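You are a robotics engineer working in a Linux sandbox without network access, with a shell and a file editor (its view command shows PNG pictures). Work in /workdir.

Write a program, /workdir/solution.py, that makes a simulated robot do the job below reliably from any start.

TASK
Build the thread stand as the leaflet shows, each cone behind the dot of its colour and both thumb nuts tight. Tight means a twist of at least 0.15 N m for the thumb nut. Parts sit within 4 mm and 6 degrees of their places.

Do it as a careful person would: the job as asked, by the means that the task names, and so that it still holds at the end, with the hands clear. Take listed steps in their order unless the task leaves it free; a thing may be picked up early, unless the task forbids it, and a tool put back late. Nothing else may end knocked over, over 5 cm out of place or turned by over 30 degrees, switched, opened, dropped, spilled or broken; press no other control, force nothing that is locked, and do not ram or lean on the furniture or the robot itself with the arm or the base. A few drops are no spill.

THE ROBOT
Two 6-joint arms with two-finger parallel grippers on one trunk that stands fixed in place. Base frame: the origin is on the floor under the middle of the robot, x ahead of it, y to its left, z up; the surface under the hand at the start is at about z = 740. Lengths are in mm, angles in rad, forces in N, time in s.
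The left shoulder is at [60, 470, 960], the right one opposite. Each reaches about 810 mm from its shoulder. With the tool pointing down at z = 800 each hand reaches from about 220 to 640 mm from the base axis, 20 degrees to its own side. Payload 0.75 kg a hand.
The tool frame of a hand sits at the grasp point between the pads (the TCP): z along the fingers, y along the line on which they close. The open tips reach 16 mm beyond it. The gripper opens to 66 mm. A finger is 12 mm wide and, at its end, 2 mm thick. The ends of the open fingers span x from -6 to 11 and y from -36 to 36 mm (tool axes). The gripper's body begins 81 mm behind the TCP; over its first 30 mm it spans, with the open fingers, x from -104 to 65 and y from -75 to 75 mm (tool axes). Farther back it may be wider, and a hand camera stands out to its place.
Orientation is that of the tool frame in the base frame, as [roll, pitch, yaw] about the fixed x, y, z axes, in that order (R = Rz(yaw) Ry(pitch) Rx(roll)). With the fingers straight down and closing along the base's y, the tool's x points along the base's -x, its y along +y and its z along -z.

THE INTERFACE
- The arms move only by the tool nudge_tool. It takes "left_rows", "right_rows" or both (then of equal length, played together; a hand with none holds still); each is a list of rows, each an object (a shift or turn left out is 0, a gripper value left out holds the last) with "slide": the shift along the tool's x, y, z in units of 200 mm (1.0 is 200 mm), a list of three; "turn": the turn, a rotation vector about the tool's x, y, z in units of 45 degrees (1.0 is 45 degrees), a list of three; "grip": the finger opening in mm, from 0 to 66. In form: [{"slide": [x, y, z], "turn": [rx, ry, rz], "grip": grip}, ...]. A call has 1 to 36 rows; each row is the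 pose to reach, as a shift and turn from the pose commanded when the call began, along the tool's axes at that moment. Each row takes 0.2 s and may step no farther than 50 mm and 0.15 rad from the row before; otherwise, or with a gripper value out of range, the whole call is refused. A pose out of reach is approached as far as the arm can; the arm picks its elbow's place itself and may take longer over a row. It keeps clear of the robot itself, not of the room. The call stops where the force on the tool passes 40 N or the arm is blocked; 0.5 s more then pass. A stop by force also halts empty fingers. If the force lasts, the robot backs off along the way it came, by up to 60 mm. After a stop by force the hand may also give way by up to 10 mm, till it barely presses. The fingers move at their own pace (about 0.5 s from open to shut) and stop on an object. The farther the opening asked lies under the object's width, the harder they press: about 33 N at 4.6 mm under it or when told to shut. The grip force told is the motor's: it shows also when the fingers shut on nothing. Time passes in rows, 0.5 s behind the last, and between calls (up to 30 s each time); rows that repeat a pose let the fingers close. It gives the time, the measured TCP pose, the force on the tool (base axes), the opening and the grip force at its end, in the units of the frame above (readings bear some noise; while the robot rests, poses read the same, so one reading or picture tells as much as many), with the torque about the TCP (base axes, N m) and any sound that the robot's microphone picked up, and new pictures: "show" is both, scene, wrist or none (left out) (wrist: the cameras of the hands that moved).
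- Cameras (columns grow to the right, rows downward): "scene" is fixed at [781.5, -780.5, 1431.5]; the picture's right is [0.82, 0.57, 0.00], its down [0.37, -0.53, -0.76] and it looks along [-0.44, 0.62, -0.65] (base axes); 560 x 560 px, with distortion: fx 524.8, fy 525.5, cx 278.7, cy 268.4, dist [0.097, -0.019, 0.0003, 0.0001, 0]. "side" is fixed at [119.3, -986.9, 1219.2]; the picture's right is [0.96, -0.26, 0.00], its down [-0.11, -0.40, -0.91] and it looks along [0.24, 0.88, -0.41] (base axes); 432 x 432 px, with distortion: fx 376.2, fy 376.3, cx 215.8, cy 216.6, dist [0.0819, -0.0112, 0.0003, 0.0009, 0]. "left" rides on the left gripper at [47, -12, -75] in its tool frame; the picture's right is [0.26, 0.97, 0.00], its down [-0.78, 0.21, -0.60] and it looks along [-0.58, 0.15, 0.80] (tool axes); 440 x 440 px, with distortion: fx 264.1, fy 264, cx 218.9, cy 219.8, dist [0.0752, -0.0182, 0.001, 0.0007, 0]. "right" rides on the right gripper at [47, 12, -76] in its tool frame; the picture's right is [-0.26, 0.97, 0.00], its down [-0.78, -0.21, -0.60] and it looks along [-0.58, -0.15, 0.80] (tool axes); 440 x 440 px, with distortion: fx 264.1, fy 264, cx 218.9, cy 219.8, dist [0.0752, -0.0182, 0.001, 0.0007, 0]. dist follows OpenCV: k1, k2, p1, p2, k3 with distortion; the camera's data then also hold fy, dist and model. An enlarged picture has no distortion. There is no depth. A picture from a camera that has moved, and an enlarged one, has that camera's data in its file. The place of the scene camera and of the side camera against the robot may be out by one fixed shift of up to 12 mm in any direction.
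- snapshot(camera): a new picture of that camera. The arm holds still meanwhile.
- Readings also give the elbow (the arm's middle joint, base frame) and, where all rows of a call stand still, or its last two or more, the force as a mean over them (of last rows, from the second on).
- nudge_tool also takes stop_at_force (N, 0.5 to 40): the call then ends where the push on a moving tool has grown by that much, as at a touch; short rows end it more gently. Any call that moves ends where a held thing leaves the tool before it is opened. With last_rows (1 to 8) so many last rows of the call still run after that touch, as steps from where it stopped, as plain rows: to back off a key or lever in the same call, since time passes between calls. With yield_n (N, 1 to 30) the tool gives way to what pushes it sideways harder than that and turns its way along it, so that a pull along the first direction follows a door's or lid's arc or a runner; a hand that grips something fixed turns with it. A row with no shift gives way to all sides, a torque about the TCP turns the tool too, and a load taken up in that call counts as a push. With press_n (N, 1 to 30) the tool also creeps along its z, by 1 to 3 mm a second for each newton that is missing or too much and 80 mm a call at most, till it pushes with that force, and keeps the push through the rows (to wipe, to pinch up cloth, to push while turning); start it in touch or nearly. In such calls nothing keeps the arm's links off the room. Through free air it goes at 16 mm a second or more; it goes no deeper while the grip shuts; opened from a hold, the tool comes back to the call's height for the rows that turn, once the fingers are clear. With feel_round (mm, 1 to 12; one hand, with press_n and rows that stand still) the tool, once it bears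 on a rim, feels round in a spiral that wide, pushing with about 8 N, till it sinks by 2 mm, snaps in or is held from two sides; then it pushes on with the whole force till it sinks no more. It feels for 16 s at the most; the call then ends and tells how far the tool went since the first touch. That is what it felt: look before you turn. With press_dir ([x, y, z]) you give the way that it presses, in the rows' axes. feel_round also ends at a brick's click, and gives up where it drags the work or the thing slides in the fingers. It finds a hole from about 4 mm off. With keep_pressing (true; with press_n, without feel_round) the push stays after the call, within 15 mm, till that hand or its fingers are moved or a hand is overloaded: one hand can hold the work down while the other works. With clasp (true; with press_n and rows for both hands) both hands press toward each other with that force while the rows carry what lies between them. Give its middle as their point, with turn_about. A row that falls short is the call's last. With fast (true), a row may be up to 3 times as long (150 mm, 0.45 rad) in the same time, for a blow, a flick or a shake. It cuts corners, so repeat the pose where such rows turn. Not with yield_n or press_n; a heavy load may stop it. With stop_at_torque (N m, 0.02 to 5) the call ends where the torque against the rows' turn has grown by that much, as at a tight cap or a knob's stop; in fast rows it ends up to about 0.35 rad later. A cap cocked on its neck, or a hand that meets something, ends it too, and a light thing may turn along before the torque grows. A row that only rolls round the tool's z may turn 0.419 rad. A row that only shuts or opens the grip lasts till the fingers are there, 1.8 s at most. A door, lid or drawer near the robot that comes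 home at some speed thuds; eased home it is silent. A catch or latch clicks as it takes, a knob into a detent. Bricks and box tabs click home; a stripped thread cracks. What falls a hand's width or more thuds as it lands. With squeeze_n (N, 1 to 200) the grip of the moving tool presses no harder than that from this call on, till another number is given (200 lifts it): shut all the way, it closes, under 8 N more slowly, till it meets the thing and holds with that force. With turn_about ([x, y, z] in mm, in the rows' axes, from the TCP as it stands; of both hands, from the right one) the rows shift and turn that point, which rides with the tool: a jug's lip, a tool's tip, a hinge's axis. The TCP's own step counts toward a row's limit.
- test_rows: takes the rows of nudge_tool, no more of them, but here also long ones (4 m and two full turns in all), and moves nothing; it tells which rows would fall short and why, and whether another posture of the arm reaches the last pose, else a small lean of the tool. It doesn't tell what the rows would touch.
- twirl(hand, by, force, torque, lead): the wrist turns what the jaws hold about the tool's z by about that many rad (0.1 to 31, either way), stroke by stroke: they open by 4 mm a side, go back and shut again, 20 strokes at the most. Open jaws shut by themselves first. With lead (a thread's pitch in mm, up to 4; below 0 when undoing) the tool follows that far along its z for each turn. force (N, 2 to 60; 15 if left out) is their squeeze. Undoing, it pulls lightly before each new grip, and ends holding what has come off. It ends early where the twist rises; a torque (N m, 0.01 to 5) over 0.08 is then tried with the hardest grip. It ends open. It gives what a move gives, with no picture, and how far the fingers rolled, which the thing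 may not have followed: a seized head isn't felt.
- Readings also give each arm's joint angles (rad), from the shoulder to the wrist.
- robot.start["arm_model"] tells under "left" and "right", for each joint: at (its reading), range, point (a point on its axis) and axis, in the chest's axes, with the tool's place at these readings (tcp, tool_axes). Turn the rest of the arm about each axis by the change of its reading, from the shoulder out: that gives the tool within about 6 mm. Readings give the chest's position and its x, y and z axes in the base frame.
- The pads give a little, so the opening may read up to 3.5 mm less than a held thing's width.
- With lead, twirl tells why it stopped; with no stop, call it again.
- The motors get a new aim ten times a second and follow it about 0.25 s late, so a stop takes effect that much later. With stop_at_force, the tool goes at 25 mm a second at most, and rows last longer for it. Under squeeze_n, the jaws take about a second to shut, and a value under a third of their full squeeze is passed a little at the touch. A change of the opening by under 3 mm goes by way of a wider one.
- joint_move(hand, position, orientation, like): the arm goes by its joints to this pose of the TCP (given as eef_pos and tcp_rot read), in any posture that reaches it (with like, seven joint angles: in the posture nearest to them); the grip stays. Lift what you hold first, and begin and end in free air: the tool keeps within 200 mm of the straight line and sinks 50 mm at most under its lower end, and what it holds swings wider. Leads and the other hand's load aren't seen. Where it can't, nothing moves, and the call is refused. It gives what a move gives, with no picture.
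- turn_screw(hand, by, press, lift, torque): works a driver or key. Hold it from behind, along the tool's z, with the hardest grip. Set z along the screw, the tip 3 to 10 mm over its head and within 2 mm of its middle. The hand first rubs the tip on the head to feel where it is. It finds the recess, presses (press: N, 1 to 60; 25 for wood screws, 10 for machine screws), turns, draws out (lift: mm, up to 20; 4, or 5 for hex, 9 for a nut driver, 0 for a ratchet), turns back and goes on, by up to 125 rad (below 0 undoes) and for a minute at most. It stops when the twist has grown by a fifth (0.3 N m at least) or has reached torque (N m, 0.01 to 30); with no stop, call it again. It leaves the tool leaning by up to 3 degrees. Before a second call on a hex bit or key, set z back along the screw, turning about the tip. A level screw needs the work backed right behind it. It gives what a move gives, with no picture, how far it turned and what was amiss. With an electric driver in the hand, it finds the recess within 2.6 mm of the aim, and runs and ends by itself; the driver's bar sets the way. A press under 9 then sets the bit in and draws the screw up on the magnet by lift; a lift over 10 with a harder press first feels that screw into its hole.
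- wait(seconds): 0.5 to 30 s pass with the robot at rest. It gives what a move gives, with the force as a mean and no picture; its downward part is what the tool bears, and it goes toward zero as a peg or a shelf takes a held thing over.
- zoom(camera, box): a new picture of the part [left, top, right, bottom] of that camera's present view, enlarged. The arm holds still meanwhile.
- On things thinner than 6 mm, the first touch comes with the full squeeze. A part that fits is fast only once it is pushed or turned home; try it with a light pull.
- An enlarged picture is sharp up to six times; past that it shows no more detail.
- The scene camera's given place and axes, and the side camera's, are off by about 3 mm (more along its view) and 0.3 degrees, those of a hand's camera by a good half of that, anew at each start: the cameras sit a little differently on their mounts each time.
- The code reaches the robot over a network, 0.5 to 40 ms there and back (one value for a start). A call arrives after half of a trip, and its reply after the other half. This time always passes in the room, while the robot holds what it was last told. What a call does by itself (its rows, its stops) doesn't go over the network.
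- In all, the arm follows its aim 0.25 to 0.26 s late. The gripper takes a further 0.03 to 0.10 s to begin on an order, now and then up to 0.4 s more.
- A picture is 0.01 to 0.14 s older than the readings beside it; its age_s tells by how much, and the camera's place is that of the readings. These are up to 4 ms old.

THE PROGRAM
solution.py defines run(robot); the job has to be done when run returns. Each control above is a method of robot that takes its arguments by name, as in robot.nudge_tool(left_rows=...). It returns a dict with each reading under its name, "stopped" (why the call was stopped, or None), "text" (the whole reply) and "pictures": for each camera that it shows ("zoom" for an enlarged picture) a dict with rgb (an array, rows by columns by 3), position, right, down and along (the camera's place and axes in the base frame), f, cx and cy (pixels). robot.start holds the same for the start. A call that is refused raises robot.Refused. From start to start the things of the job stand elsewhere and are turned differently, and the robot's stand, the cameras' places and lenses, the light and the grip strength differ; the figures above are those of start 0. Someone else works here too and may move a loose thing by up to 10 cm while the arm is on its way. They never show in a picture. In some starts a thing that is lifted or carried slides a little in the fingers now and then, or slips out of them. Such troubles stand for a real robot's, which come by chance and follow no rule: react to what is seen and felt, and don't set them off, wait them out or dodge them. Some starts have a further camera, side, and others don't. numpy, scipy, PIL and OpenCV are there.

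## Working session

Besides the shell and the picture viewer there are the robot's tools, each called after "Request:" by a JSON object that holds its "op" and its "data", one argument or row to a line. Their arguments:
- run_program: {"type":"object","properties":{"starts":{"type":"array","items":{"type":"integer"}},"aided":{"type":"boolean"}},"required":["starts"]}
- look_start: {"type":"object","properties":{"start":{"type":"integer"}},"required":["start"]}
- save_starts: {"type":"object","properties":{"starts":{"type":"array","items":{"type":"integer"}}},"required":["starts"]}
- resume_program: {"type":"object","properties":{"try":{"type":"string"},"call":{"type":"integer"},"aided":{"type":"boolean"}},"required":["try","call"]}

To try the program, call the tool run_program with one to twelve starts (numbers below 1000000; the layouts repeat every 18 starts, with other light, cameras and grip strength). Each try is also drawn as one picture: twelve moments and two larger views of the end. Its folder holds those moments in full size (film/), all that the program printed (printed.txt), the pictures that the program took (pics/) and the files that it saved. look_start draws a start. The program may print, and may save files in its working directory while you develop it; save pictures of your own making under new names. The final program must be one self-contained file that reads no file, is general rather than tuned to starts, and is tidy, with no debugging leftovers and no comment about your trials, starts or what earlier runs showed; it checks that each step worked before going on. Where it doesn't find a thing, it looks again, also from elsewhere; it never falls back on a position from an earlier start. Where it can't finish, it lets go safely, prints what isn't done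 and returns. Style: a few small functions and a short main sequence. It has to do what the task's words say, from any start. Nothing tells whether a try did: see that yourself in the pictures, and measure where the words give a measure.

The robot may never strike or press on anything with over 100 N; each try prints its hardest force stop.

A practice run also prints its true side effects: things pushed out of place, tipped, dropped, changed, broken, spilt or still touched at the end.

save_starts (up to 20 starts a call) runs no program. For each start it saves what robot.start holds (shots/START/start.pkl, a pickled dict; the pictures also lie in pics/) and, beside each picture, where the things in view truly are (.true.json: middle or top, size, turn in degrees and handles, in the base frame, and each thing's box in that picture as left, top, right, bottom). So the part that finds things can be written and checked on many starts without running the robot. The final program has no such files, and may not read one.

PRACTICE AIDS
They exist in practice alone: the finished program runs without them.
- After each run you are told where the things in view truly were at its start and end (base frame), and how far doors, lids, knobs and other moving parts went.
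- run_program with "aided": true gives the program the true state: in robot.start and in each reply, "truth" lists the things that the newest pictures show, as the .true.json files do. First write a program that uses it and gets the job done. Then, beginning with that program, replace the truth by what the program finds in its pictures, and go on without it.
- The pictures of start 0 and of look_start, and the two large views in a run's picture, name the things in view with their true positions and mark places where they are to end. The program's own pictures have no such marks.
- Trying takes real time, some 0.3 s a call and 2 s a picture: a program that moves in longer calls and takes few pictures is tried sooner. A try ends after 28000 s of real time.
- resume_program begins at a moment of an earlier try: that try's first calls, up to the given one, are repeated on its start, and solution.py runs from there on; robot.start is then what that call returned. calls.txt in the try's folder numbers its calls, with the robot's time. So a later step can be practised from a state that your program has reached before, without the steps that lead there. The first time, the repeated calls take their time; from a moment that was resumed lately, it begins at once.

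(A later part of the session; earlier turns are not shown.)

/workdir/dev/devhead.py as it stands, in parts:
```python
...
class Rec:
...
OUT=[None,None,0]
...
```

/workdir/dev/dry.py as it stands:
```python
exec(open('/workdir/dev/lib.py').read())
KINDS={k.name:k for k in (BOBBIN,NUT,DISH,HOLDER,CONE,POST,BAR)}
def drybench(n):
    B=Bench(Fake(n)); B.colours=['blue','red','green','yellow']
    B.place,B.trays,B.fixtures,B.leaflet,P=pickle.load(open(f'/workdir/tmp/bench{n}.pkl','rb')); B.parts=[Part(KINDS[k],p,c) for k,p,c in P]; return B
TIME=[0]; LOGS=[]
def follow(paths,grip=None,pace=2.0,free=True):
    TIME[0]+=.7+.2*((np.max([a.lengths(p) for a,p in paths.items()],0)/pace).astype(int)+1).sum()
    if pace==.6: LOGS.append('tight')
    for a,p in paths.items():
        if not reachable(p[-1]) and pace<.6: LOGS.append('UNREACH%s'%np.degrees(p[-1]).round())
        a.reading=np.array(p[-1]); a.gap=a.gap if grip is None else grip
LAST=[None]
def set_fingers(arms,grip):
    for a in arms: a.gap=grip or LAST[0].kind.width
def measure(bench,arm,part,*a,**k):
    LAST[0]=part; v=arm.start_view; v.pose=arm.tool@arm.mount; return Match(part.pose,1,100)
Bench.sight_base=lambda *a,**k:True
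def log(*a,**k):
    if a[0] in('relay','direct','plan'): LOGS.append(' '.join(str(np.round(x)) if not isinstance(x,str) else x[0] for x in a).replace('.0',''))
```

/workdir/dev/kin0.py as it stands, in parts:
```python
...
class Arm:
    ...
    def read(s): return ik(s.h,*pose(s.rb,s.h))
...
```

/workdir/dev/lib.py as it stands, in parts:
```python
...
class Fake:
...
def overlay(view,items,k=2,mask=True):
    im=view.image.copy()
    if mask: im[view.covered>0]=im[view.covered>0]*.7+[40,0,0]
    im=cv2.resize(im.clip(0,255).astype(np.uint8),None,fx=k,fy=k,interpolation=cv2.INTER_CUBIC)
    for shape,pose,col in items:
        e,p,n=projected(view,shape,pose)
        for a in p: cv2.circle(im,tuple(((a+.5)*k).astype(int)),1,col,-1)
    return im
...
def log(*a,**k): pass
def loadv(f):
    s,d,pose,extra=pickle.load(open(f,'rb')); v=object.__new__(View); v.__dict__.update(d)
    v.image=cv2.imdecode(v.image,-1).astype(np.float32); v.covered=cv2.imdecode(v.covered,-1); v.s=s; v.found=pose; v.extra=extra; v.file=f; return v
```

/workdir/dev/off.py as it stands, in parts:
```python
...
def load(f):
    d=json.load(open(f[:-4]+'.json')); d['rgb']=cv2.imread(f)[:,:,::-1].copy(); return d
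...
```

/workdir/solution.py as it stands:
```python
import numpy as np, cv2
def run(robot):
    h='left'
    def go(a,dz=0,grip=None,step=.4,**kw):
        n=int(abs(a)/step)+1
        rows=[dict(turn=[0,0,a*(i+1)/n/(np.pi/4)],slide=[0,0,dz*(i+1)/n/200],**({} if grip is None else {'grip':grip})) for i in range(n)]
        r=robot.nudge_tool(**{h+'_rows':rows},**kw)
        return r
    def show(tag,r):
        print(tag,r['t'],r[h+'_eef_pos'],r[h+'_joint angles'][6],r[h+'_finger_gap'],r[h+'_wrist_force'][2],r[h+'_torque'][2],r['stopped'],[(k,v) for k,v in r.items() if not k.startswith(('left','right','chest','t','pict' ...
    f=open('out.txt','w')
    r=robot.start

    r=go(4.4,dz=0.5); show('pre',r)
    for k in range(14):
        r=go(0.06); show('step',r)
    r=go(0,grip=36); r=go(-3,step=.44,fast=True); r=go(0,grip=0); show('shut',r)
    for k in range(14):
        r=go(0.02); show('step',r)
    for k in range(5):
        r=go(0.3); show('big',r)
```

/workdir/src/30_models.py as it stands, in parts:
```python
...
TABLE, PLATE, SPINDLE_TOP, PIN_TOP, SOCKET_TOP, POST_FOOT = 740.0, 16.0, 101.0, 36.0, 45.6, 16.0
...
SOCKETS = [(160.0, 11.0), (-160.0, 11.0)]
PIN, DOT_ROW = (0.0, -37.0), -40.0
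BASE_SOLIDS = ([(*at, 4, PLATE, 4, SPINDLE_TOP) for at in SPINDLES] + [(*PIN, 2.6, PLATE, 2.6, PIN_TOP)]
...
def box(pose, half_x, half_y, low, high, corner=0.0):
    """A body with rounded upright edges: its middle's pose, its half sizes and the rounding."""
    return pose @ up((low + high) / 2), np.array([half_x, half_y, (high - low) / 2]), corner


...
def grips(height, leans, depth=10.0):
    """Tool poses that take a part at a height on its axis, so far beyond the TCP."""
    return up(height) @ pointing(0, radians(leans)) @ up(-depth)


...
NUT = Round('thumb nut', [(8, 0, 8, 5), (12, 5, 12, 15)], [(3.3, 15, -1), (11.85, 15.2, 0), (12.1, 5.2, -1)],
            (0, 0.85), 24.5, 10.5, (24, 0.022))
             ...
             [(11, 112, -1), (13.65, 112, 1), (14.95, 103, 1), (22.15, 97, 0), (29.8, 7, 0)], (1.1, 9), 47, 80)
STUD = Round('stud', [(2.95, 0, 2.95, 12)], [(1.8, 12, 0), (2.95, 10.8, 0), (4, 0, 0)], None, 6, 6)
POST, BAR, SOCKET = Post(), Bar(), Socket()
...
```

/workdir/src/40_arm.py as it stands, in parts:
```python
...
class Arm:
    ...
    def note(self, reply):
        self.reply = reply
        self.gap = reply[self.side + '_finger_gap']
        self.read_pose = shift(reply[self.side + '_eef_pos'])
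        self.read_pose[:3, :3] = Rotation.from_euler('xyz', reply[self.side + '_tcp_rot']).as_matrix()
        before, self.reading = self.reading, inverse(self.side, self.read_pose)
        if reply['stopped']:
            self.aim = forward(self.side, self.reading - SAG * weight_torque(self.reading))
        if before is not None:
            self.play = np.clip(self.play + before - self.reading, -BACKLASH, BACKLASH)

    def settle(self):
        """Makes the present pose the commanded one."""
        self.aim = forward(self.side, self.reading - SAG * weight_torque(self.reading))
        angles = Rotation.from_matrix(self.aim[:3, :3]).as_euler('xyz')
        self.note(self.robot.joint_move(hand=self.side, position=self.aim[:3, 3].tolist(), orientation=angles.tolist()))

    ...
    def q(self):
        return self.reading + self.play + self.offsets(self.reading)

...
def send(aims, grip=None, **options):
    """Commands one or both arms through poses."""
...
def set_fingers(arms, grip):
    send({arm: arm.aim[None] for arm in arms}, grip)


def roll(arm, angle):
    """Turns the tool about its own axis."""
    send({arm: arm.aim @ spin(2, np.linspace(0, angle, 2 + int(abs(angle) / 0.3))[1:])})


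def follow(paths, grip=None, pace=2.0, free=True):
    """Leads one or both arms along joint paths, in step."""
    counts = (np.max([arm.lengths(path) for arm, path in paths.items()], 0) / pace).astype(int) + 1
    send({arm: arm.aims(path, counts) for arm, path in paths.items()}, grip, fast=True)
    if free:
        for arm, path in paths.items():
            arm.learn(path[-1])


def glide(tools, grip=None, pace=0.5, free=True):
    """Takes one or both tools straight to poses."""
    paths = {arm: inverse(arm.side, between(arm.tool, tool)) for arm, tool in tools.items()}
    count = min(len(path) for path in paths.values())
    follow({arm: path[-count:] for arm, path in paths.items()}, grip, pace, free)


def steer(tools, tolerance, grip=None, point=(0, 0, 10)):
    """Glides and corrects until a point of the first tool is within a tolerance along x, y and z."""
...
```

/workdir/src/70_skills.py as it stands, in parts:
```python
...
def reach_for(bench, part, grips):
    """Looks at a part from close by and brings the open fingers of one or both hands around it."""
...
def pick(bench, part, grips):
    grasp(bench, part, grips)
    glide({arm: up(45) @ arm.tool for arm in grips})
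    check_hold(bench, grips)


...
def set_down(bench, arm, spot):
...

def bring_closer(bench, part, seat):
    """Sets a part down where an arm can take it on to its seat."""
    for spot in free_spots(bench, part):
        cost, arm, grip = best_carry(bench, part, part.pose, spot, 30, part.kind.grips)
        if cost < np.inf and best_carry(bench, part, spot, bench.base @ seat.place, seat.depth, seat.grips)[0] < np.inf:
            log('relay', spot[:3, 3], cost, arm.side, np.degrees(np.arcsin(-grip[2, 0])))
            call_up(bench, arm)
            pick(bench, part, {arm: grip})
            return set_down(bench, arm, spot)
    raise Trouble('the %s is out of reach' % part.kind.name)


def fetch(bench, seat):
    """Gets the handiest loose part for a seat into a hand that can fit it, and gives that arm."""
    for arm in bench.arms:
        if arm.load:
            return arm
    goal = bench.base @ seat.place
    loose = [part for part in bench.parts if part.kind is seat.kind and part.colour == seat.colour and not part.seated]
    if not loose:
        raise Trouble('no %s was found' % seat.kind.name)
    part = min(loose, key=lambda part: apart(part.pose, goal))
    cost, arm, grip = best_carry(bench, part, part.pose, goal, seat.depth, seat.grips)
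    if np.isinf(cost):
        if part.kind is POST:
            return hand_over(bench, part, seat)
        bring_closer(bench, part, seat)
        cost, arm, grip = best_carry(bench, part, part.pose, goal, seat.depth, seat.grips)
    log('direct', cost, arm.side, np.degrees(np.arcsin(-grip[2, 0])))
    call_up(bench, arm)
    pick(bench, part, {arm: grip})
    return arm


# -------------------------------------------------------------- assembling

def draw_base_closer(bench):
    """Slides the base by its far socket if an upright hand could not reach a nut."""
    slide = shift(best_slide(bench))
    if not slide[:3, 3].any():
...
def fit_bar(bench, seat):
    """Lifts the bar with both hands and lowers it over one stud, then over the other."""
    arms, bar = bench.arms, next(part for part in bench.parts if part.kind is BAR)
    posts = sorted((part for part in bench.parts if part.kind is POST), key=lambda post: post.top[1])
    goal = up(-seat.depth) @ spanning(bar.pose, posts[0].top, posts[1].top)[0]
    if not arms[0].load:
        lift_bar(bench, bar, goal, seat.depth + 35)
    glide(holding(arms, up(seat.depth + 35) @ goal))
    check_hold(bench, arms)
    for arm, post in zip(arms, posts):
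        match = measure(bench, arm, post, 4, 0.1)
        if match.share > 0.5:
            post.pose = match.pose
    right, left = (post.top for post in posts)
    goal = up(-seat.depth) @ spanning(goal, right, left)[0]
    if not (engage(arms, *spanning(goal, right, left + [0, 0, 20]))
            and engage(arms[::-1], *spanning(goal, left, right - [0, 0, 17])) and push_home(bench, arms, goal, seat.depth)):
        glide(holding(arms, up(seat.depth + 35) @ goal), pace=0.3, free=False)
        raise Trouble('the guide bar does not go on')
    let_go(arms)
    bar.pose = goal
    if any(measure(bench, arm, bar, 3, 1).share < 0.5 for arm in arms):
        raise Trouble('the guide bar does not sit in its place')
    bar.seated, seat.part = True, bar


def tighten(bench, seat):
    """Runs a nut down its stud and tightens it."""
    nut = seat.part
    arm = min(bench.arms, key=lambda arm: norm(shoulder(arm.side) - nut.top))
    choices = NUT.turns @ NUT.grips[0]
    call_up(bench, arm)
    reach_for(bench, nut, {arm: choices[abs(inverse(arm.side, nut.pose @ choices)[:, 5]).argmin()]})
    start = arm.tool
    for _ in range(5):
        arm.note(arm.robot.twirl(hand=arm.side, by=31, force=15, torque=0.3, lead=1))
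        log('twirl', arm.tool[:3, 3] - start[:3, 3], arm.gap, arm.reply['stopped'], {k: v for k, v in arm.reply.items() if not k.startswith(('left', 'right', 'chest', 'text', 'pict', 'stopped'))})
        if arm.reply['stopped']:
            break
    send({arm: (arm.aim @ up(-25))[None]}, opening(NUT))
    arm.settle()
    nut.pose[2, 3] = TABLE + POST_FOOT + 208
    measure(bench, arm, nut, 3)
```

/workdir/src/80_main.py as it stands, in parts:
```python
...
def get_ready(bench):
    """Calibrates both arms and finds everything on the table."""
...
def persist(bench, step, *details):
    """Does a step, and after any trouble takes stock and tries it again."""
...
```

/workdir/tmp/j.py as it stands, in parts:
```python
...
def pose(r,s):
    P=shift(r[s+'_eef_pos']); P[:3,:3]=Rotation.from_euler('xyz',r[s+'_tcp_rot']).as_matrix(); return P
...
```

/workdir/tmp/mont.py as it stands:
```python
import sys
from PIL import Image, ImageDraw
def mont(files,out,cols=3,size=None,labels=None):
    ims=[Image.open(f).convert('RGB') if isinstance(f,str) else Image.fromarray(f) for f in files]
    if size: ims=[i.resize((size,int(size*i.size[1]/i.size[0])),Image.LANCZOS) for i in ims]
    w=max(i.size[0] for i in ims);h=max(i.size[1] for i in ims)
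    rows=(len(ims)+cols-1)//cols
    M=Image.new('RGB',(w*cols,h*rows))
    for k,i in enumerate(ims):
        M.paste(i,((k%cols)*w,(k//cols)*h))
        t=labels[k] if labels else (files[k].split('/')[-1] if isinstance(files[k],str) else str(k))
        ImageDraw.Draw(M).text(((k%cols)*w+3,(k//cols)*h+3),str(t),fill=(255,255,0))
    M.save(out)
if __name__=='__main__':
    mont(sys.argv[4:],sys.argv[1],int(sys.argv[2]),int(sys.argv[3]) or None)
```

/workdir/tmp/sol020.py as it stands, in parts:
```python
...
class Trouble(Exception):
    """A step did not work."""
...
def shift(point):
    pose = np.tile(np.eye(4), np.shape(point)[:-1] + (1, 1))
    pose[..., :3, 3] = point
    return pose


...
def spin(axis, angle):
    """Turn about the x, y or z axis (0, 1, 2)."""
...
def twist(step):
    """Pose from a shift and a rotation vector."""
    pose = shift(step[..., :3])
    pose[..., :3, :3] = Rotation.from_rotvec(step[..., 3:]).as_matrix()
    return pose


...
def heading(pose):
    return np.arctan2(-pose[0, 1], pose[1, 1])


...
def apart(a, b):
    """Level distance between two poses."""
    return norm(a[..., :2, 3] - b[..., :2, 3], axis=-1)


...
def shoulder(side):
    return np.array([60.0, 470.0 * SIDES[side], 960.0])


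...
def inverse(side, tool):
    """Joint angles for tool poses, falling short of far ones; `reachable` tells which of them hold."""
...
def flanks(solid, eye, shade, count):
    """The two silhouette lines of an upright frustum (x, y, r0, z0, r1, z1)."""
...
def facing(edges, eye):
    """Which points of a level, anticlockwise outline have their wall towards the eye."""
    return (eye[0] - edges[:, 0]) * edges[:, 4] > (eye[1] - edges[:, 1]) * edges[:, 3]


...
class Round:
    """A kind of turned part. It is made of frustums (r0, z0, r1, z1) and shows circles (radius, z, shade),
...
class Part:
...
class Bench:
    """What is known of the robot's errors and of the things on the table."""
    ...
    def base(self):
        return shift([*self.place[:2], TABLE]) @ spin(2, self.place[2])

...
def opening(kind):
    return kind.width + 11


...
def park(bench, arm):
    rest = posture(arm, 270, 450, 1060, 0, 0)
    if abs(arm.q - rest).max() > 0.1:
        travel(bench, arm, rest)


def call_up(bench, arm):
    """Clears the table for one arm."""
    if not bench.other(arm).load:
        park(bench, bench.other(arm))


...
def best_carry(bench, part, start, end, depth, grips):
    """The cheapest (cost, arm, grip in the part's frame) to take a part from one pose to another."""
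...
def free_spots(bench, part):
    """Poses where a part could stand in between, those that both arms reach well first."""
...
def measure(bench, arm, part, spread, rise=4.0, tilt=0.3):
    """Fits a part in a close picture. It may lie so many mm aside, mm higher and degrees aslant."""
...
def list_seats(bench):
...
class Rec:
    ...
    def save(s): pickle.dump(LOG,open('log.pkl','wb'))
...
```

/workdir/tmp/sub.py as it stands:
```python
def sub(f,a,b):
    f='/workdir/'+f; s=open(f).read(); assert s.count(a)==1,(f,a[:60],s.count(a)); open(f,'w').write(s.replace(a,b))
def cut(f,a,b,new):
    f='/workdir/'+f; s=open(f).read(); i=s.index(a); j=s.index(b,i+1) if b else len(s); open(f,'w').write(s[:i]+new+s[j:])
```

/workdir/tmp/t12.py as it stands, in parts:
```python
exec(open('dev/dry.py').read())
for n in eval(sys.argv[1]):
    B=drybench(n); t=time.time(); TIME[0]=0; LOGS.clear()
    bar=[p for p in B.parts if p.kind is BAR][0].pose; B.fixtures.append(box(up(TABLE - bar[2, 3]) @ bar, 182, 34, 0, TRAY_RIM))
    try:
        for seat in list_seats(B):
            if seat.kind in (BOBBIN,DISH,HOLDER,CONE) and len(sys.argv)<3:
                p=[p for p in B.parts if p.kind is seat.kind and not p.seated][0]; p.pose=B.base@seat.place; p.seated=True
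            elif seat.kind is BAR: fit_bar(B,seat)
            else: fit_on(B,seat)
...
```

Request:
{"op": "resume_program", "data": {
  "try": "022_start16",
  "call": 292
}}

```text
start 16: the program ran to its end; ended at 329 s after 37 calls; force stops 0; side effects: none; picture: runs/023_start16/film.png
truly, at the start (base frame, mm): thread stand base middle [411.0, 8.0, 790.0], turned -93.0 degrees; cone dish middle [398.0, -529.0, 749.0], turned 167.0 degrees; cone holder middle [318.0, 337.0, 766.0], turned 63.0 degrees; yellow overlock cone middle [478.0, 368.0, 802.0], turned 87.0 degrees; cone dish middle [252.0, -263.0, 755.0], turned -90.0 degrees; cone holder middle [263.0, 528.0, 760.0], turned 103.0 degrees; green overlock cone middle [489.0, 271.0, 802.0], turned -89.0 degrees; cone dish middle [349.0, -373.0, 755.0], turned -90.0 degrees; cone holder middle [390.0, 492.0, 760.0], turned 145.0 degrees; red overlock cone middle [400.0, 380.0, 802.0], turned -89.0 degrees; cone dish middle [349.0, -263.0, 755.0], turned -90.0 degrees; cone holder middle [586.0, 392.0, 760.0], turned -172.0 degrees; blue overlock cone middle [401.0, 270.0, 802.0], turned -89.0 degrees; thread guide bar middle [235.0, 10.0, 764.0], turned -84.0 degrees; square post middle [478.0, -268.0, 856.0], turned -90.0 degrees; square post middle [478.0, -368.0, 856.0], turned -90.0 degrees
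truly, at the end (base frame, mm): thread stand base middle [412.0, 8.0, 790.0], turned -93.0 degrees; cone dish middle [398.0, -529.0, 749.0], turned 167.0 degrees; cone holder middle [318.0, 337.0, 766.0], turned 63.0 degrees; yellow overlock cone middle [478.0, 368.0, 802.0], turned 87.0 degrees; cone dish middle [251.0, -264.0, 755.0], turned -90.0 degrees; cone holder middle [263.0, 528.0, 760.0], turned 103.0 degrees; green overlock cone middle [489.0, 271.0, 802.0], turned -89.0 degrees; cone dish middle [348.0, -374.0, 755.0], turned -90.0 degrees; cone holder middle [390.0, 492.0, 760.0], turned 145.0 degrees; red overlock cone middle [400.0, 380.0, 802.0], turned -89.0 degrees; cone dish middle [348.0, -264.0, 755.0], turned -90.0 degrees; cone holder middle [586.0, 392.0, 760.0], turned -172.0 degrees; blue overlock cone middle [401.0, 270.0, 802.0], turned -89.0 degrees; thread guide bar middle [428.0, 8.0, 960.0], turned -93.0 degrees; square post middle [434.0, 167.0, 866.0], turned 85.0 degrees; square post middle [415.0, -152.0, 866.0], turned -3.0 degrees
```

```bash
cd /workdir; cut -c1-200 runs/023_start16/out.txt | awk '{print $1,$6,$7,$9,$10,$11,$12,$13}' | paste - - -
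```

```text
pre -1.588 23.9 0.1 None []  	step -1.644 23.9 0.14 None []  	step -1.7 23.9 0.15 None []  
step -1.761 23.9 0.2 None []  	step -1.813 23.9 0.23 None []  	step -1.874 23.9 0.28 None []  
step -1.929 23.9 0.28 None []  	step -1.983 23.9 0.34 None []  	step -2.047 23.9 0.27 None []  
step -2.117 23.9 0.27 None []  	step -2.18 23.9 0.16 None []  	step -2.246 23.6 0.16 None []  
step -2.304 23.6 0.14 None []  	step -2.353 23.2 0.25 None []  	step -2.407 23.2 0.33 None []  
shut 0.555 23.9 0.02 None []  	step 0.548 23.9 0.09 None []  	step 0.538 23.9 0.16 None []  
step 0.527 23.9 0.31 None []  	step 0.513 23.9 0.29 None []  	step 0.489 23.9 0.28 None []  
step 0.464 23.9 0.23 None []  	step 0.443 23.9 0.21 None []  	step 0.421 23.9 0.25 None []  
step 0.401 23.9 0.19 None []  	step 0.384 23.9 0.2 None []  	step 0.36 23.6 0.17 None []  
step 0.332 23.6 0.18 None []  	step 0.311 23.6 0.15 None []  	step 0.286 23.6 0.09 None []  
big 0.021 23.6 0.37 None []  	big -0.283 22.8 0.31 None []  	big -0.592 22.0 0.24 None []  
big -0.897 19.4 -0.06 None []  	big -0.972 0.0 0.0 stopped in row 1	
```

```bash
cd /workdir && ls runs/020_start7 | grep -v '^[mv][0-9]'; ls runs/020_start7/pics | grep -v zoom; ls runs/020_start7/pics | grep -c zoom.png; grep -c zoom runs/020_start7/calls.txt; du -sh runs; df -h . | tail -1; cat runs/020_start7/pics/$(ls runs/020_start7/pics | grep zoom.json | tail -1) | tr -d ' \n'
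```

```text
calls.txt
film
film.png
log.pkl
out.txt
pics
printed.txt
solution.py
t0228.jpg
t0232.jpg
t0236.jpg
t0240.jpg
000_left.json
000_left.png
000_right.json
000_right.png
000_scene.json
000_scene.png
000_side.json
000_side.png
109
109
1.5G	runs
/dev/vda        252G  3.0G   79G   4% /
{"position":[624.6,-479.3,1734.9],"right":[0.9117,0.4109,0.0],"down":[0.3546,-0.7868,-0.5052],"along":[-0.2076,0.4606,-0.863],"f":719.1,"cx":209.9,"cy":277.8,"age_s":0.118}
```

View /workdir/runs/020_start7/t0228.jpg

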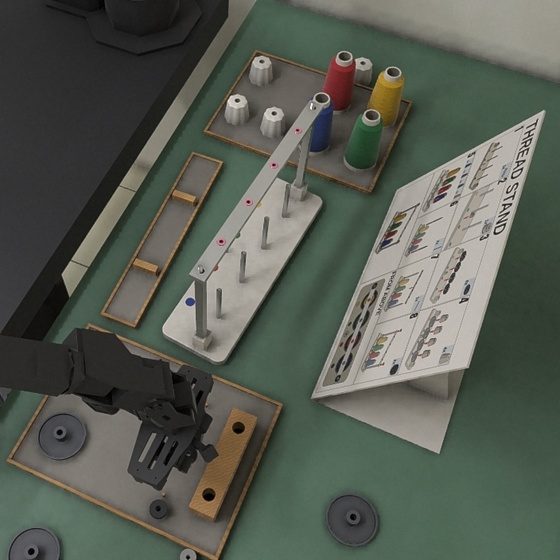

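```bash
cd /workdir && cat > dev/replay.py <<'E'
# usage: replay.py run call[,call..] -> runs/RUN/state<call>.pkl (bench state just before the call after it)
import os,sys,glob,pickle,tempfile
os.environ['OPENBLAS_NUM_THREADS']='1'
R='/workdir/runs/'+sys.argv[1]; CALLS=sorted(map(int,sys.argv[2].split(',')))
exec(compile(open(R+'/solution.py').read(),R+'/solution.py','exec'))
exec(open('/workdir/dev/state.py').read())
os.chdir(tempfile.mkdtemp())
OLD=pickle.load(open(R+'/log.pkl','rb')); PICS=sorted(glob.glob(R+'/pics/*_zoom.png'),key=lambda f:int(os.path.basename(f).split('_')[0]))
rgb=lambda f:cv2.imread(f)[:,:,::-1].copy()
BB=[]; init=Bench.__init__
def init2(s,r): init(s,r); BB.append(s)
Bench.__init__=init2
class Replay:
    class Refused(Exception): pass
    def __init__(s):
        s.start=OLD[0][2]; s.i=0
        for k,v in s.start['pictures'].items(): v['rgb']=rgb(f'{R}/pics/000_{k}.png')
    def __getattr__(s,name):
        def f(**kw):
            if kw.get('camera')=='scene' and kw.get('box')==[130,70,530,470]: return {'pictures':{'zoom':{'rgb':rgb(PICS.pop(0))}}}
            if s.i in CALLS:
                save_state(BB[0],f'{R}/state{s.i}.pkl')
                if s.i==CALLS[-1]: os._exit(0)
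            s.i+=1; n,k,r,_=OLD[s.i]; assert n==name,(s.i,n,name)
            if name=='zoom': r['pictures']['zoom']['rgb']=rgb(PICS.pop(0))
            return r
        return f
run(Replay()); print('ran to the end',open('out.txt').read()[-200:])
E
cat > dev/state.py <<'E'
def save_state(B,f):
    ix=lambda p:None if p is None else B.parts.index(p)
    pickle.dump(({k:v for k,v in B.__dict__.items() if k not in('robot','arms','parts','seats')},[(p.kind.name,{k:v for k,v in p.__dict__.items() if k!='kind'}) for p in B.parts],
      [({k:v for k,v in a.__dict__.items() if k not in('robot','reply','start_view','load')},ix(a.load),a.start_view.lens) for a in B.arms]),open(f,'wb'))
def load_state(B,f):
    d,P,A=pickle.load(open(f,'rb')); K={k.name:k for k in (BOBBIN,NUT,DISH,HOLDER,CONE,POST,BAR)}
    B.__dict__.update(d); B.parts=[]
    for k,v in P: p=Part(K[k],v['pose']); p.__dict__.update(v); B.parts.append(p)
    for a,(v,i,lens) in zip(B.arms,A): a.__dict__.update(v); a.load=None if i is None else B.parts[i]; a.start_view.lens=lens
    return B
E
time python3 dev/replay.py 020_start7 217,227; ls runs/020_start7/state*
```

```text
runs/020_start7/state217.pkl
runs/020_start7/state227.pkl
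real	0m18.012s
user	0m16.607s
sys	0m0.828s
```

```bash
cd /workdir && cat > tmp/t16.py <<'E'
exec(open('dev/dry.py').read()); exec(open('dev/state.py').read())
B=load_state(Bench(Fake(7)),'runs/020_start7/state217.pkl')
seat=list_seats(B)[-2]; goal=B.base@seat.place
for s in list_seats(B)[:13]:
    p=[p for p in B.parts if p.kind is s.kind and not p.seated][0]; p.pose=B.base@s.place; p.seated=True
part=min([p for p in B.parts if p.kind is NUT],key=lambda p:apart(p.pose,goal))
print(part.pose[:3,3],goal[:3,3])
for spot in free_spots(B,part):
    a=best_carry(B,part,part.pose,spot,30,NUT.grips); b=best_carry(B,part,spot,goal,6,seat.grips)
    print(spot[:3,3],round(a[0],1),round(b[0],1),np.degrees(np.arcsin(-a[2][2,0])).round(),np.degrees(np.arcsin(-b[2][2,0])).round())
E
python3 tmp/t16.py
```

```text
[ 485.77 -239.8   746.  ] [457.75 253.55 970.  ]
[370. -48. 756.] 7.3 6.9 -20.0 -20.0
[346.  24. 740.] 5.7 5.1 -10.0 -10.0
[346.  72. 740.] 7.9 5.1 20.0 -10.0
[526.   0. 740.] 12.1 inf 40.0 0.0
[382.  48. 756.] 7.6 6.8 -20.0 -20.0
[ 298. -144.  746.] 1.1 3.1 -10.0 30.0
[514. -48. 740.] 8.2 inf 20.0 0.0
[ 346. -144.  746.] 1.2 3.9 -10.0 30.0
[526.  48. 740.] inf inf 0.0 0.0
[346. 120. 740.] 11.9 4.7 20.0 0.0
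```

```bash
cd /workdir && python3 - <<'E'
import pickle,glob,numpy as np
for f in sorted(glob.glob('runs/0[12]*/log.pkl')):
    L=pickle.load(open(f,'rb'))
    print(f[5:-8],[round(float(np.max([r[2][h+'_grip_force'] for r in L if h+'_grip_force' in r[2]])),1) for h in('left','right')],end='; ')
E
cat tmp/t14.py; grep -l "measure stud" runs/*/out.txt
```

```text
010_start0 [0.2, 0.2]; 010_start8 [0.2, 0.2]; 011_start0 [0.2, 0.2]; 012_start0 [0.3, 0.2]; 012_start1 [0.2, 0.1]; 012_start13 [0.2, 0.2]; 012_start16 [0.2, 0.2]; 012_start3 [0.2, 0.2]; 012_start5 [0.1, 0.2]; 012_start7 [0.1, 0.2]; 012_start9 [0.2, 0.2]; 013_start0 [0.2, 0.2]; 014_start0 [0.2, 0.2]; 015_start0 [0.2, 33.3]; 016_start0 [33.5, 33.7]; 016_start1 [31.8, 31.6]; 016_start3 [29.7, 29.9]; 017_start0 [0.2, 32.9]; 017_start13 [23.6, 23.5]; 017_start5 [33.7, 33.7]; 018_start0 [33.6, 33.4]; 018_start10 [33.8, 33.8]; 018_start16 [29.6, 29.5]; 019_start16 [0.2, 0.2]; 019_start7 [0.1, 28.3]; 020_start0 [33.6, 33.8]; 020_start16 [29.7, 30.0]; 020_start7 [28.6, 28.6]; exec(open('dev/lib.py').read())
K={'bobbin':BOBBIN,'dish':DISH,'holder':HOLDER,'cone':CONE,'thumb':NUT}
name=sys.argv[1]; kind=K[name]; ims=[]
for f in sorted(glob.glob('runs/%s/v*.pkl'%sys.argv[2])):
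    s=pickle.load(open(f,'rb'))[0].split()
    if s[0]!='measure' or s[1]!=name: continue
    v=loadv(f); bel,tool,base,held=v.extra; t=3 if held else .1
    m=fit_part(v,kind,v.found,[3,3,5,t,t,5],[10,6,4,3])
    print(f[9:-4],'H' if held else ' ','%.2f %d z %.1f tilt %.1f'%(m.share,m.count,m.pose[2,3],np.degrees(slant(m.pose))),(inv(tool)@m.pose)[:3,3].round(1) if held else '',end=' | ' if len(ims)%2==0 else '\n')
    ims.append(overlay(v,[(kind.outline,m.pose,(255,0,255))],k=1))
mont(ims[:8],'tmp/a.png',4,400)
runs/017_start5/out.txt
runs/018_start0/out.txt
runs/018_start10/out.txt
runs/018_start16/out.txt
runs/020_start0/out.txt
runs/020_start16/out.txt
```

```bash
cd /workdir && cat > tmp/t17.py <<'E'
exec(open('dev/lib.py').read())
ims=[]
S2=Round('stud', [(2.95, 0, 2.95, 11)], [(1.8, 12, 0)], None, 6, 6); S2.height=12
def outline(eye):
    body=(0,0,2.95,0,2.95,10.8); rim=arc((0,0,10.8),2.95,0,32)
    return np.vstack([arc((0,0,12),1.8,0,32),rim[~facing(rim,eye)],flanks(body,eye,0,8)])
S2.outline=outline
for f in sorted(glob.glob('runs/0*/v*.pkl')):
    s=pickle.load(open(f,'rb'))[0]
    if not isinstance(s,str) or not s.startswith('measure stud'): continue
    v=loadv(f); bel,tool,base,held=v.extra
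    class A:
        load=None; side='x'
        def look(s,*a): return v
    a=A(); a.tool=tool
    class Bn:
        base=None
        def masked(s,v,p): return v
    m=measure(Bn(),a,Part(S2,bel),6,.1)
    print(f[5:-4],'%.2f %d'%(m.share,m.count),m.pose[:3,3]-bel[:3,3])
    ims.append(overlay(v,[(S2.outline,m.pose,(255,0,255))],k=1)[100:340,100:340])
mont(ims[:12],'tmp/a.png',6,260)
E
python3 tmp/t17.py
```

```text
017_start5/v0604 0.30 19 [-3.71 -4.03  0.23]
018_start0/v0244 0.14 9 [-2.24 -0.83  0.05]
018_start10/v0247 0.43 28 [ 0.37 -0.79  0.33]
018_start16/v0240 0.12 8 [-0.77 -4.59  0.15]
020_start0/v0263 0.48 31 [-0.    0.18  0.03]
020_start0/v0301 0.37 24 [-0.12 -0.    0.01]
020_start16/v0242 0.42 28 [ 0.01  0.57 -0.28]
020_start16/v0281 0.40 25 [-1.    1.03 -0.26]
```

View /workdir/tmp/a.png

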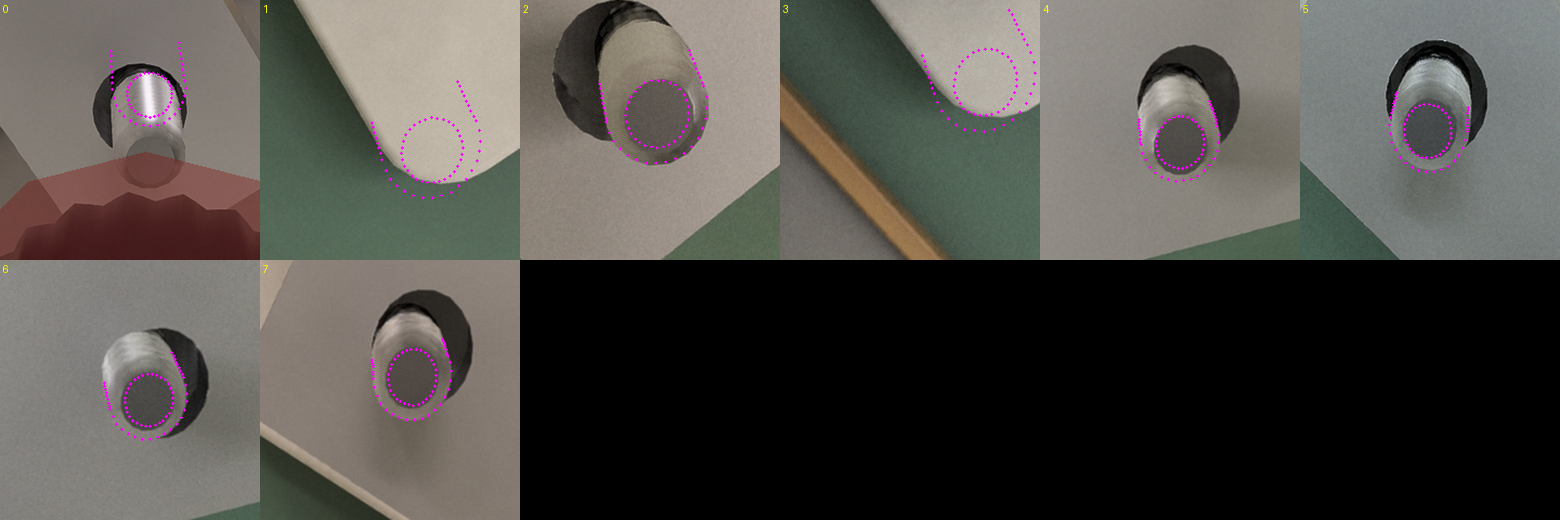

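```bash
cd /workdir && sed -i "s/^S2.outline=outline/S2=eval(sys.argv[1])/; s/Part(S2,bel),6,.1/Part(S2,bel),4,.1/; s/bel\[:3,3\])$/bel[:3,3],end=';')/; s/print(f\[5:-4\],/print(/" tmp/t17.py; for v in "Round('stud', [(2.95, 0, 2.95, 12)], [(1.95, 12, 0)], None, 6, 6)" "Round('stud', [(2.95, 0, 2.95, 11),(2.95,11,1.95,12)], [(1.95, 12, 0),(2.95,11,0)], None, 6, 6)" "Round('stud', [(2.95, 0, 2.95, 12)], [(2.05, 12, 0)], None, 6, 6)"; do python3 tmp/t17.py "$v"; echo; done
```

```text
0.50 14 [-2.08 -0.21  0.04];0.18 7 [-1.82 -0.88  0.29];0.87 33 [ 0.22 -0.76  0.33];0.16 6 [ 3.64  1.98 -0.29];0.95 36 [0.25 0.1  0.04];0.68 26 [-0.29  0.06  0.01];0.97 37 [0.   0.52 0.01];0.82 31 [-0.97  1.02 -0.28];
0.32 22 [-2.75 -4.16 -0.07];0.09 6 [-2.01 -0.95  0.3 ];0.66 45 [ 0.32 -0.81  0.32];0.10 7 [-0.2   0.54  0.31];0.72 48 [0.25 0.11 0.05];0.74 50 [-0.35  0.06  0.05];0.81 55 [-0.01  0.57  0.03];0.41 27 [-1.95  0.36  0.3 ];
0.44 12 [-2.06 -0.14  0.19];0.13 5 [-1.84 -0.98  0.18];0.84 32 [ 0.21 -0.78  0.29];0.18 7 [ 3.71  1.89 -0.29];0.87 33 [ 0.24  0.08 -0.01];0.89 34 [-0.33  0.07 -0.01];0.92 35 [-0.01  0.51 -0.03];0.89 34 [-1.06  0.95  0.29];
```

```bash
cd /workdir && grep -n "STUD = " src/30_models.py && grep -n "def tighten" -A3 src/70_skills.py && python3 - <<'E'
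exec(open('tmp/sub.py').read())
sub('src/30_models.py',"[(1.8, 12, 0), (2.95, 10.8, 0), (4, 0, 0)]","[(2.05, 12, 0)]")
sub('src/40_arm.py','''        if reply['stopped']:
            raise Trouble(reply['stopped'])
''','''        if reply['stopped'] and 'stop_at_torque' not in options:
            raise Trouble(reply['stopped'])
''')
cut('src/40_arm.py','def roll(','def follow(','''def roll(arm, angle, **options):
    """Screws the tool on about its own axis, and gives the twist against it at the end in N m."""
    angles = np.r_[np.linspace(0, angle, 2 + int(angle / 0.4))[1:], angle, angle]
    send({arm: arm.aim @ spin(2, angles) @ up(PITCH * angles / 2 / pi)}, **options)
    return -arm.read_pose[:3, 2] @ arm.reply[arm.side + '_torque']


''')
sub('src/30_models.py',"PIN, DOT_ROW = (0.0, -37.0), -40.0","PIN, DOT_ROW, PITCH = (0.0, -37.0), -40.0, 1.0")
sub('src/70_skills.py',"    bar.seated, seat.part = True, bar\n","    bar.seated, seat.part = True, bar\n    bench.fixtures.append(box(goal, 172, 11, -200, 0))\n")
cut('src/70_skills.py','def tighten(',None,'''def wind_back(bench, arm, nut):
    """Turns the open hand back round a nut and centres it there."""
    set_fingers([arm], opening(NUT))
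    follow({arm: [np.r_[arm.q[:5], -STROKE / 2]]}, pace=3)
    match = measure(bench, arm, nut, 3, 2)
    if match.share < 0.3:
        raise Trouble('the thumb nut is not on its stud')
    nut.pose = match.pose
    steer({arm: shift(nut.pose[:3, 3]) @ spin(2, heading(arm.tool)) @ NUT.grips[0]}, 1.5)


def twist_borne(arm):
    """Grips a nut, turns on in small steps and gives the most twist felt beyond the wrist's own friction."""
    idle, most = roll(arm, 0.1), 0.0
    set_fingers([arm], 0)
    for _ in range(10):
        most = max(most, roll(arm, 0.025) - idle)
        log('proof', idle, -arm.read_pose[:3, 2] @ arm.reply[arm.side + '_torque'], arm.reading[5], arm.gap)
        if most > 1.6 * TIGHT:
            break
    return most


def tighten(bench, seat):
    """Runs a nut down its stud, stroke by stroke, until it lies on the bar and bears the twist."""
    nut = seat.part
    arm = min(bench.arms, key=lambda arm: norm(shoulder(arm.side) - nut.top))
    choices = NUT.turns @ NUT.grips[0]
    call_up(bench, arm)
    reach_for(bench, nut, {arm: choices[abs(inverse(arm.side, nut.pose @ choices)[:, 5]).argmin()]})
    wind_back(bench, arm, nut)
    for _ in range(12):
        set_fingers([arm], 0)
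        felt = roll(arm, STROKE, stop_at_torque=TIGHT)
        stiff = arm.reply['stopped'] or felt > TIGHT
        log('stroke', felt, arm.reading[5], arm.gap, arm.reply[arm.side + '_grip_force'], arm.reply['stopped'])
        wind_back(bench, arm, nut)
        log('nut z', nut.pose[2, 3] - TABLE - POST_FOOT - 208)
        if stiff and twist_borne(arm) > 1.15 * TIGHT:
            break
    else:
        raise Trouble('the thumb nut does not get tight')
    set_fingers([arm], opening(NUT))
    glide({arm: arm.tool @ up(-STANDOFF)})
    arm.settle()
    if nut.pose[2, 3] > TABLE + seat.place[2, 3] - 3:
        raise Trouble('the thumb nut sticks above the bar')


''')
sub('src/70_skills.py',"# -------------------------------------------------------------- assembling\n","# -------------------------------------------------------------- assembling\n\nSTROKE, TIGHT = 5.6, 0.15\n\n")
cut('src/70_skills.py','def bring_closer(','def fetch(','''def bring_closer(bench, part, seat):
    """Sets a part down where an arm can take it on to its seat."""
    options = [(np.inf,)]
    for spot in free_spots(bench, part):
        cost, arm, grip = best_carry(bench, part, part.pose, spot, 30, part.kind.grips)
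        cost += 2 * best_carry(bench, part, spot, bench.base @ seat.place, seat.depth, seat.grips)[0]
        options.append((cost, arm, grip, spot))
    cost, *plan = min(options, key=lambda option: option[0])
    if np.isinf(cost):
        raise Trouble('the %s is out of reach' % part.kind.name)
    arm, grip, spot = plan
    log('relay', spot[:3, 3], cost, arm.side, np.degrees(np.arcsin(-grip[2, 0])))
    call_up(bench, arm)
    pick(bench, part, {arm: grip})
    set_down(bench, arm, spot)


''')
open('src/80_main.py','a').write('''

def finish(bench):
    """Puts down what is still held and takes both hands clear."""
    for arm in bench.arms:
        park(bench, arm)


def run(robot):
    bench, todo = Bench(robot), []
    try:
        get_ready(bench)
        log([p.kind.name + str(p.colour or '') for p in bench.parts])
        todo = list_seats(bench)
        persist(bench, draw_base_closer)
        while todo:
            log('=== seat', todo[0].kind.name, todo[0].place[:3, 3])
            persist(bench, fit_bar if todo[0].kind is BAR else fit_on, todo[0])
            if todo[0].kind is NUT:
                persist(bench, tighten, todo[0])
            todo.pop(0)
        print('The thread stand is built.')
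    except (Trouble, robot.Refused) as trouble:
        log('FAIL', trouble, snap=1)
        print('Stopped: %s. Not done: %s.' % (trouble, ', '.join(seat.kind.name for seat in todo) or 'everything'))
    finish(bench)
''')
open('dev/tail_f.py','w').write('''main=run
def run(robot):
    rb=OUT[1]=Rec(robot)
    try: main(rb); log('END',snap=1)
    except Exception as e: log('CRASH',repr(e),traceback.extract_tb(e.__traceback__)[-1].lineno,snap=1); print('CRASH',repr(e))
    finally: rb.save()
''')
E
python3 tmp/t12.py 0,1,3,9,13,16; dev/build.sh f
```

```text
115:STUD = Round('stud', [(2.95, 0, 2.95, 12)], [(1.8, 12, 0), (2.95, 10.8, 0), (4, 0, 0)], None, 6, 6)
325:def tighten(bench, seat):
326-    """Runs a nut down its stud and tightens it."""
327-    nut = seat.part
328-    arm = min(bench.arms, key=lambda arm: norm(shoulder(arm.side) - nut.top))
0 142 6 ['p r 98 -75 190 7 [300.  60. 900.]', 'tight', 'p r 22 39', 'p l 18 28', 'r [286.   0. 740.] 12 r 10', 'tight', 'tight']
1 144 5 ['p r 98 -75 190 14 [300.  60. 900.]', 'tight', 'UNREACH[ 47.  46.  29.   0. 105. -30.]', 'p r 2 7', 'p l 0 7', 'r [334.   0. 740.] 10 r 0', 'tight', 'tight']
3 150 5 ['p r 98 -75 190 7 [300.  60. 900.]', 'tight', 'UNREACH[ 41.  46.  29.  -0. 105.  40.]', 'p r 2 7', 'p l 0 6', 'r [334.   0. 740.] 19 r -20', 'tight']
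9 117 2 ['p r 98 -75 190 7 [300.  60. 900.]', 'tight', 'p r 2 3', 'p l 10 18']
13 134 5 ['p r 98 -75 190 7 [300.  60. 900.]', 'tight', 'p r 2 4', 'p l 0 5', 'r [ 250. -192.  746.] 13 r 0']
16 141 6 ['p r 98 -75 190 7 [300.  60. 900.]', 'tight', 'p r 2 3', 'p l 18 25', 'r [310.   0. 740.] 10 r 0', 'tight', 'tight']
```

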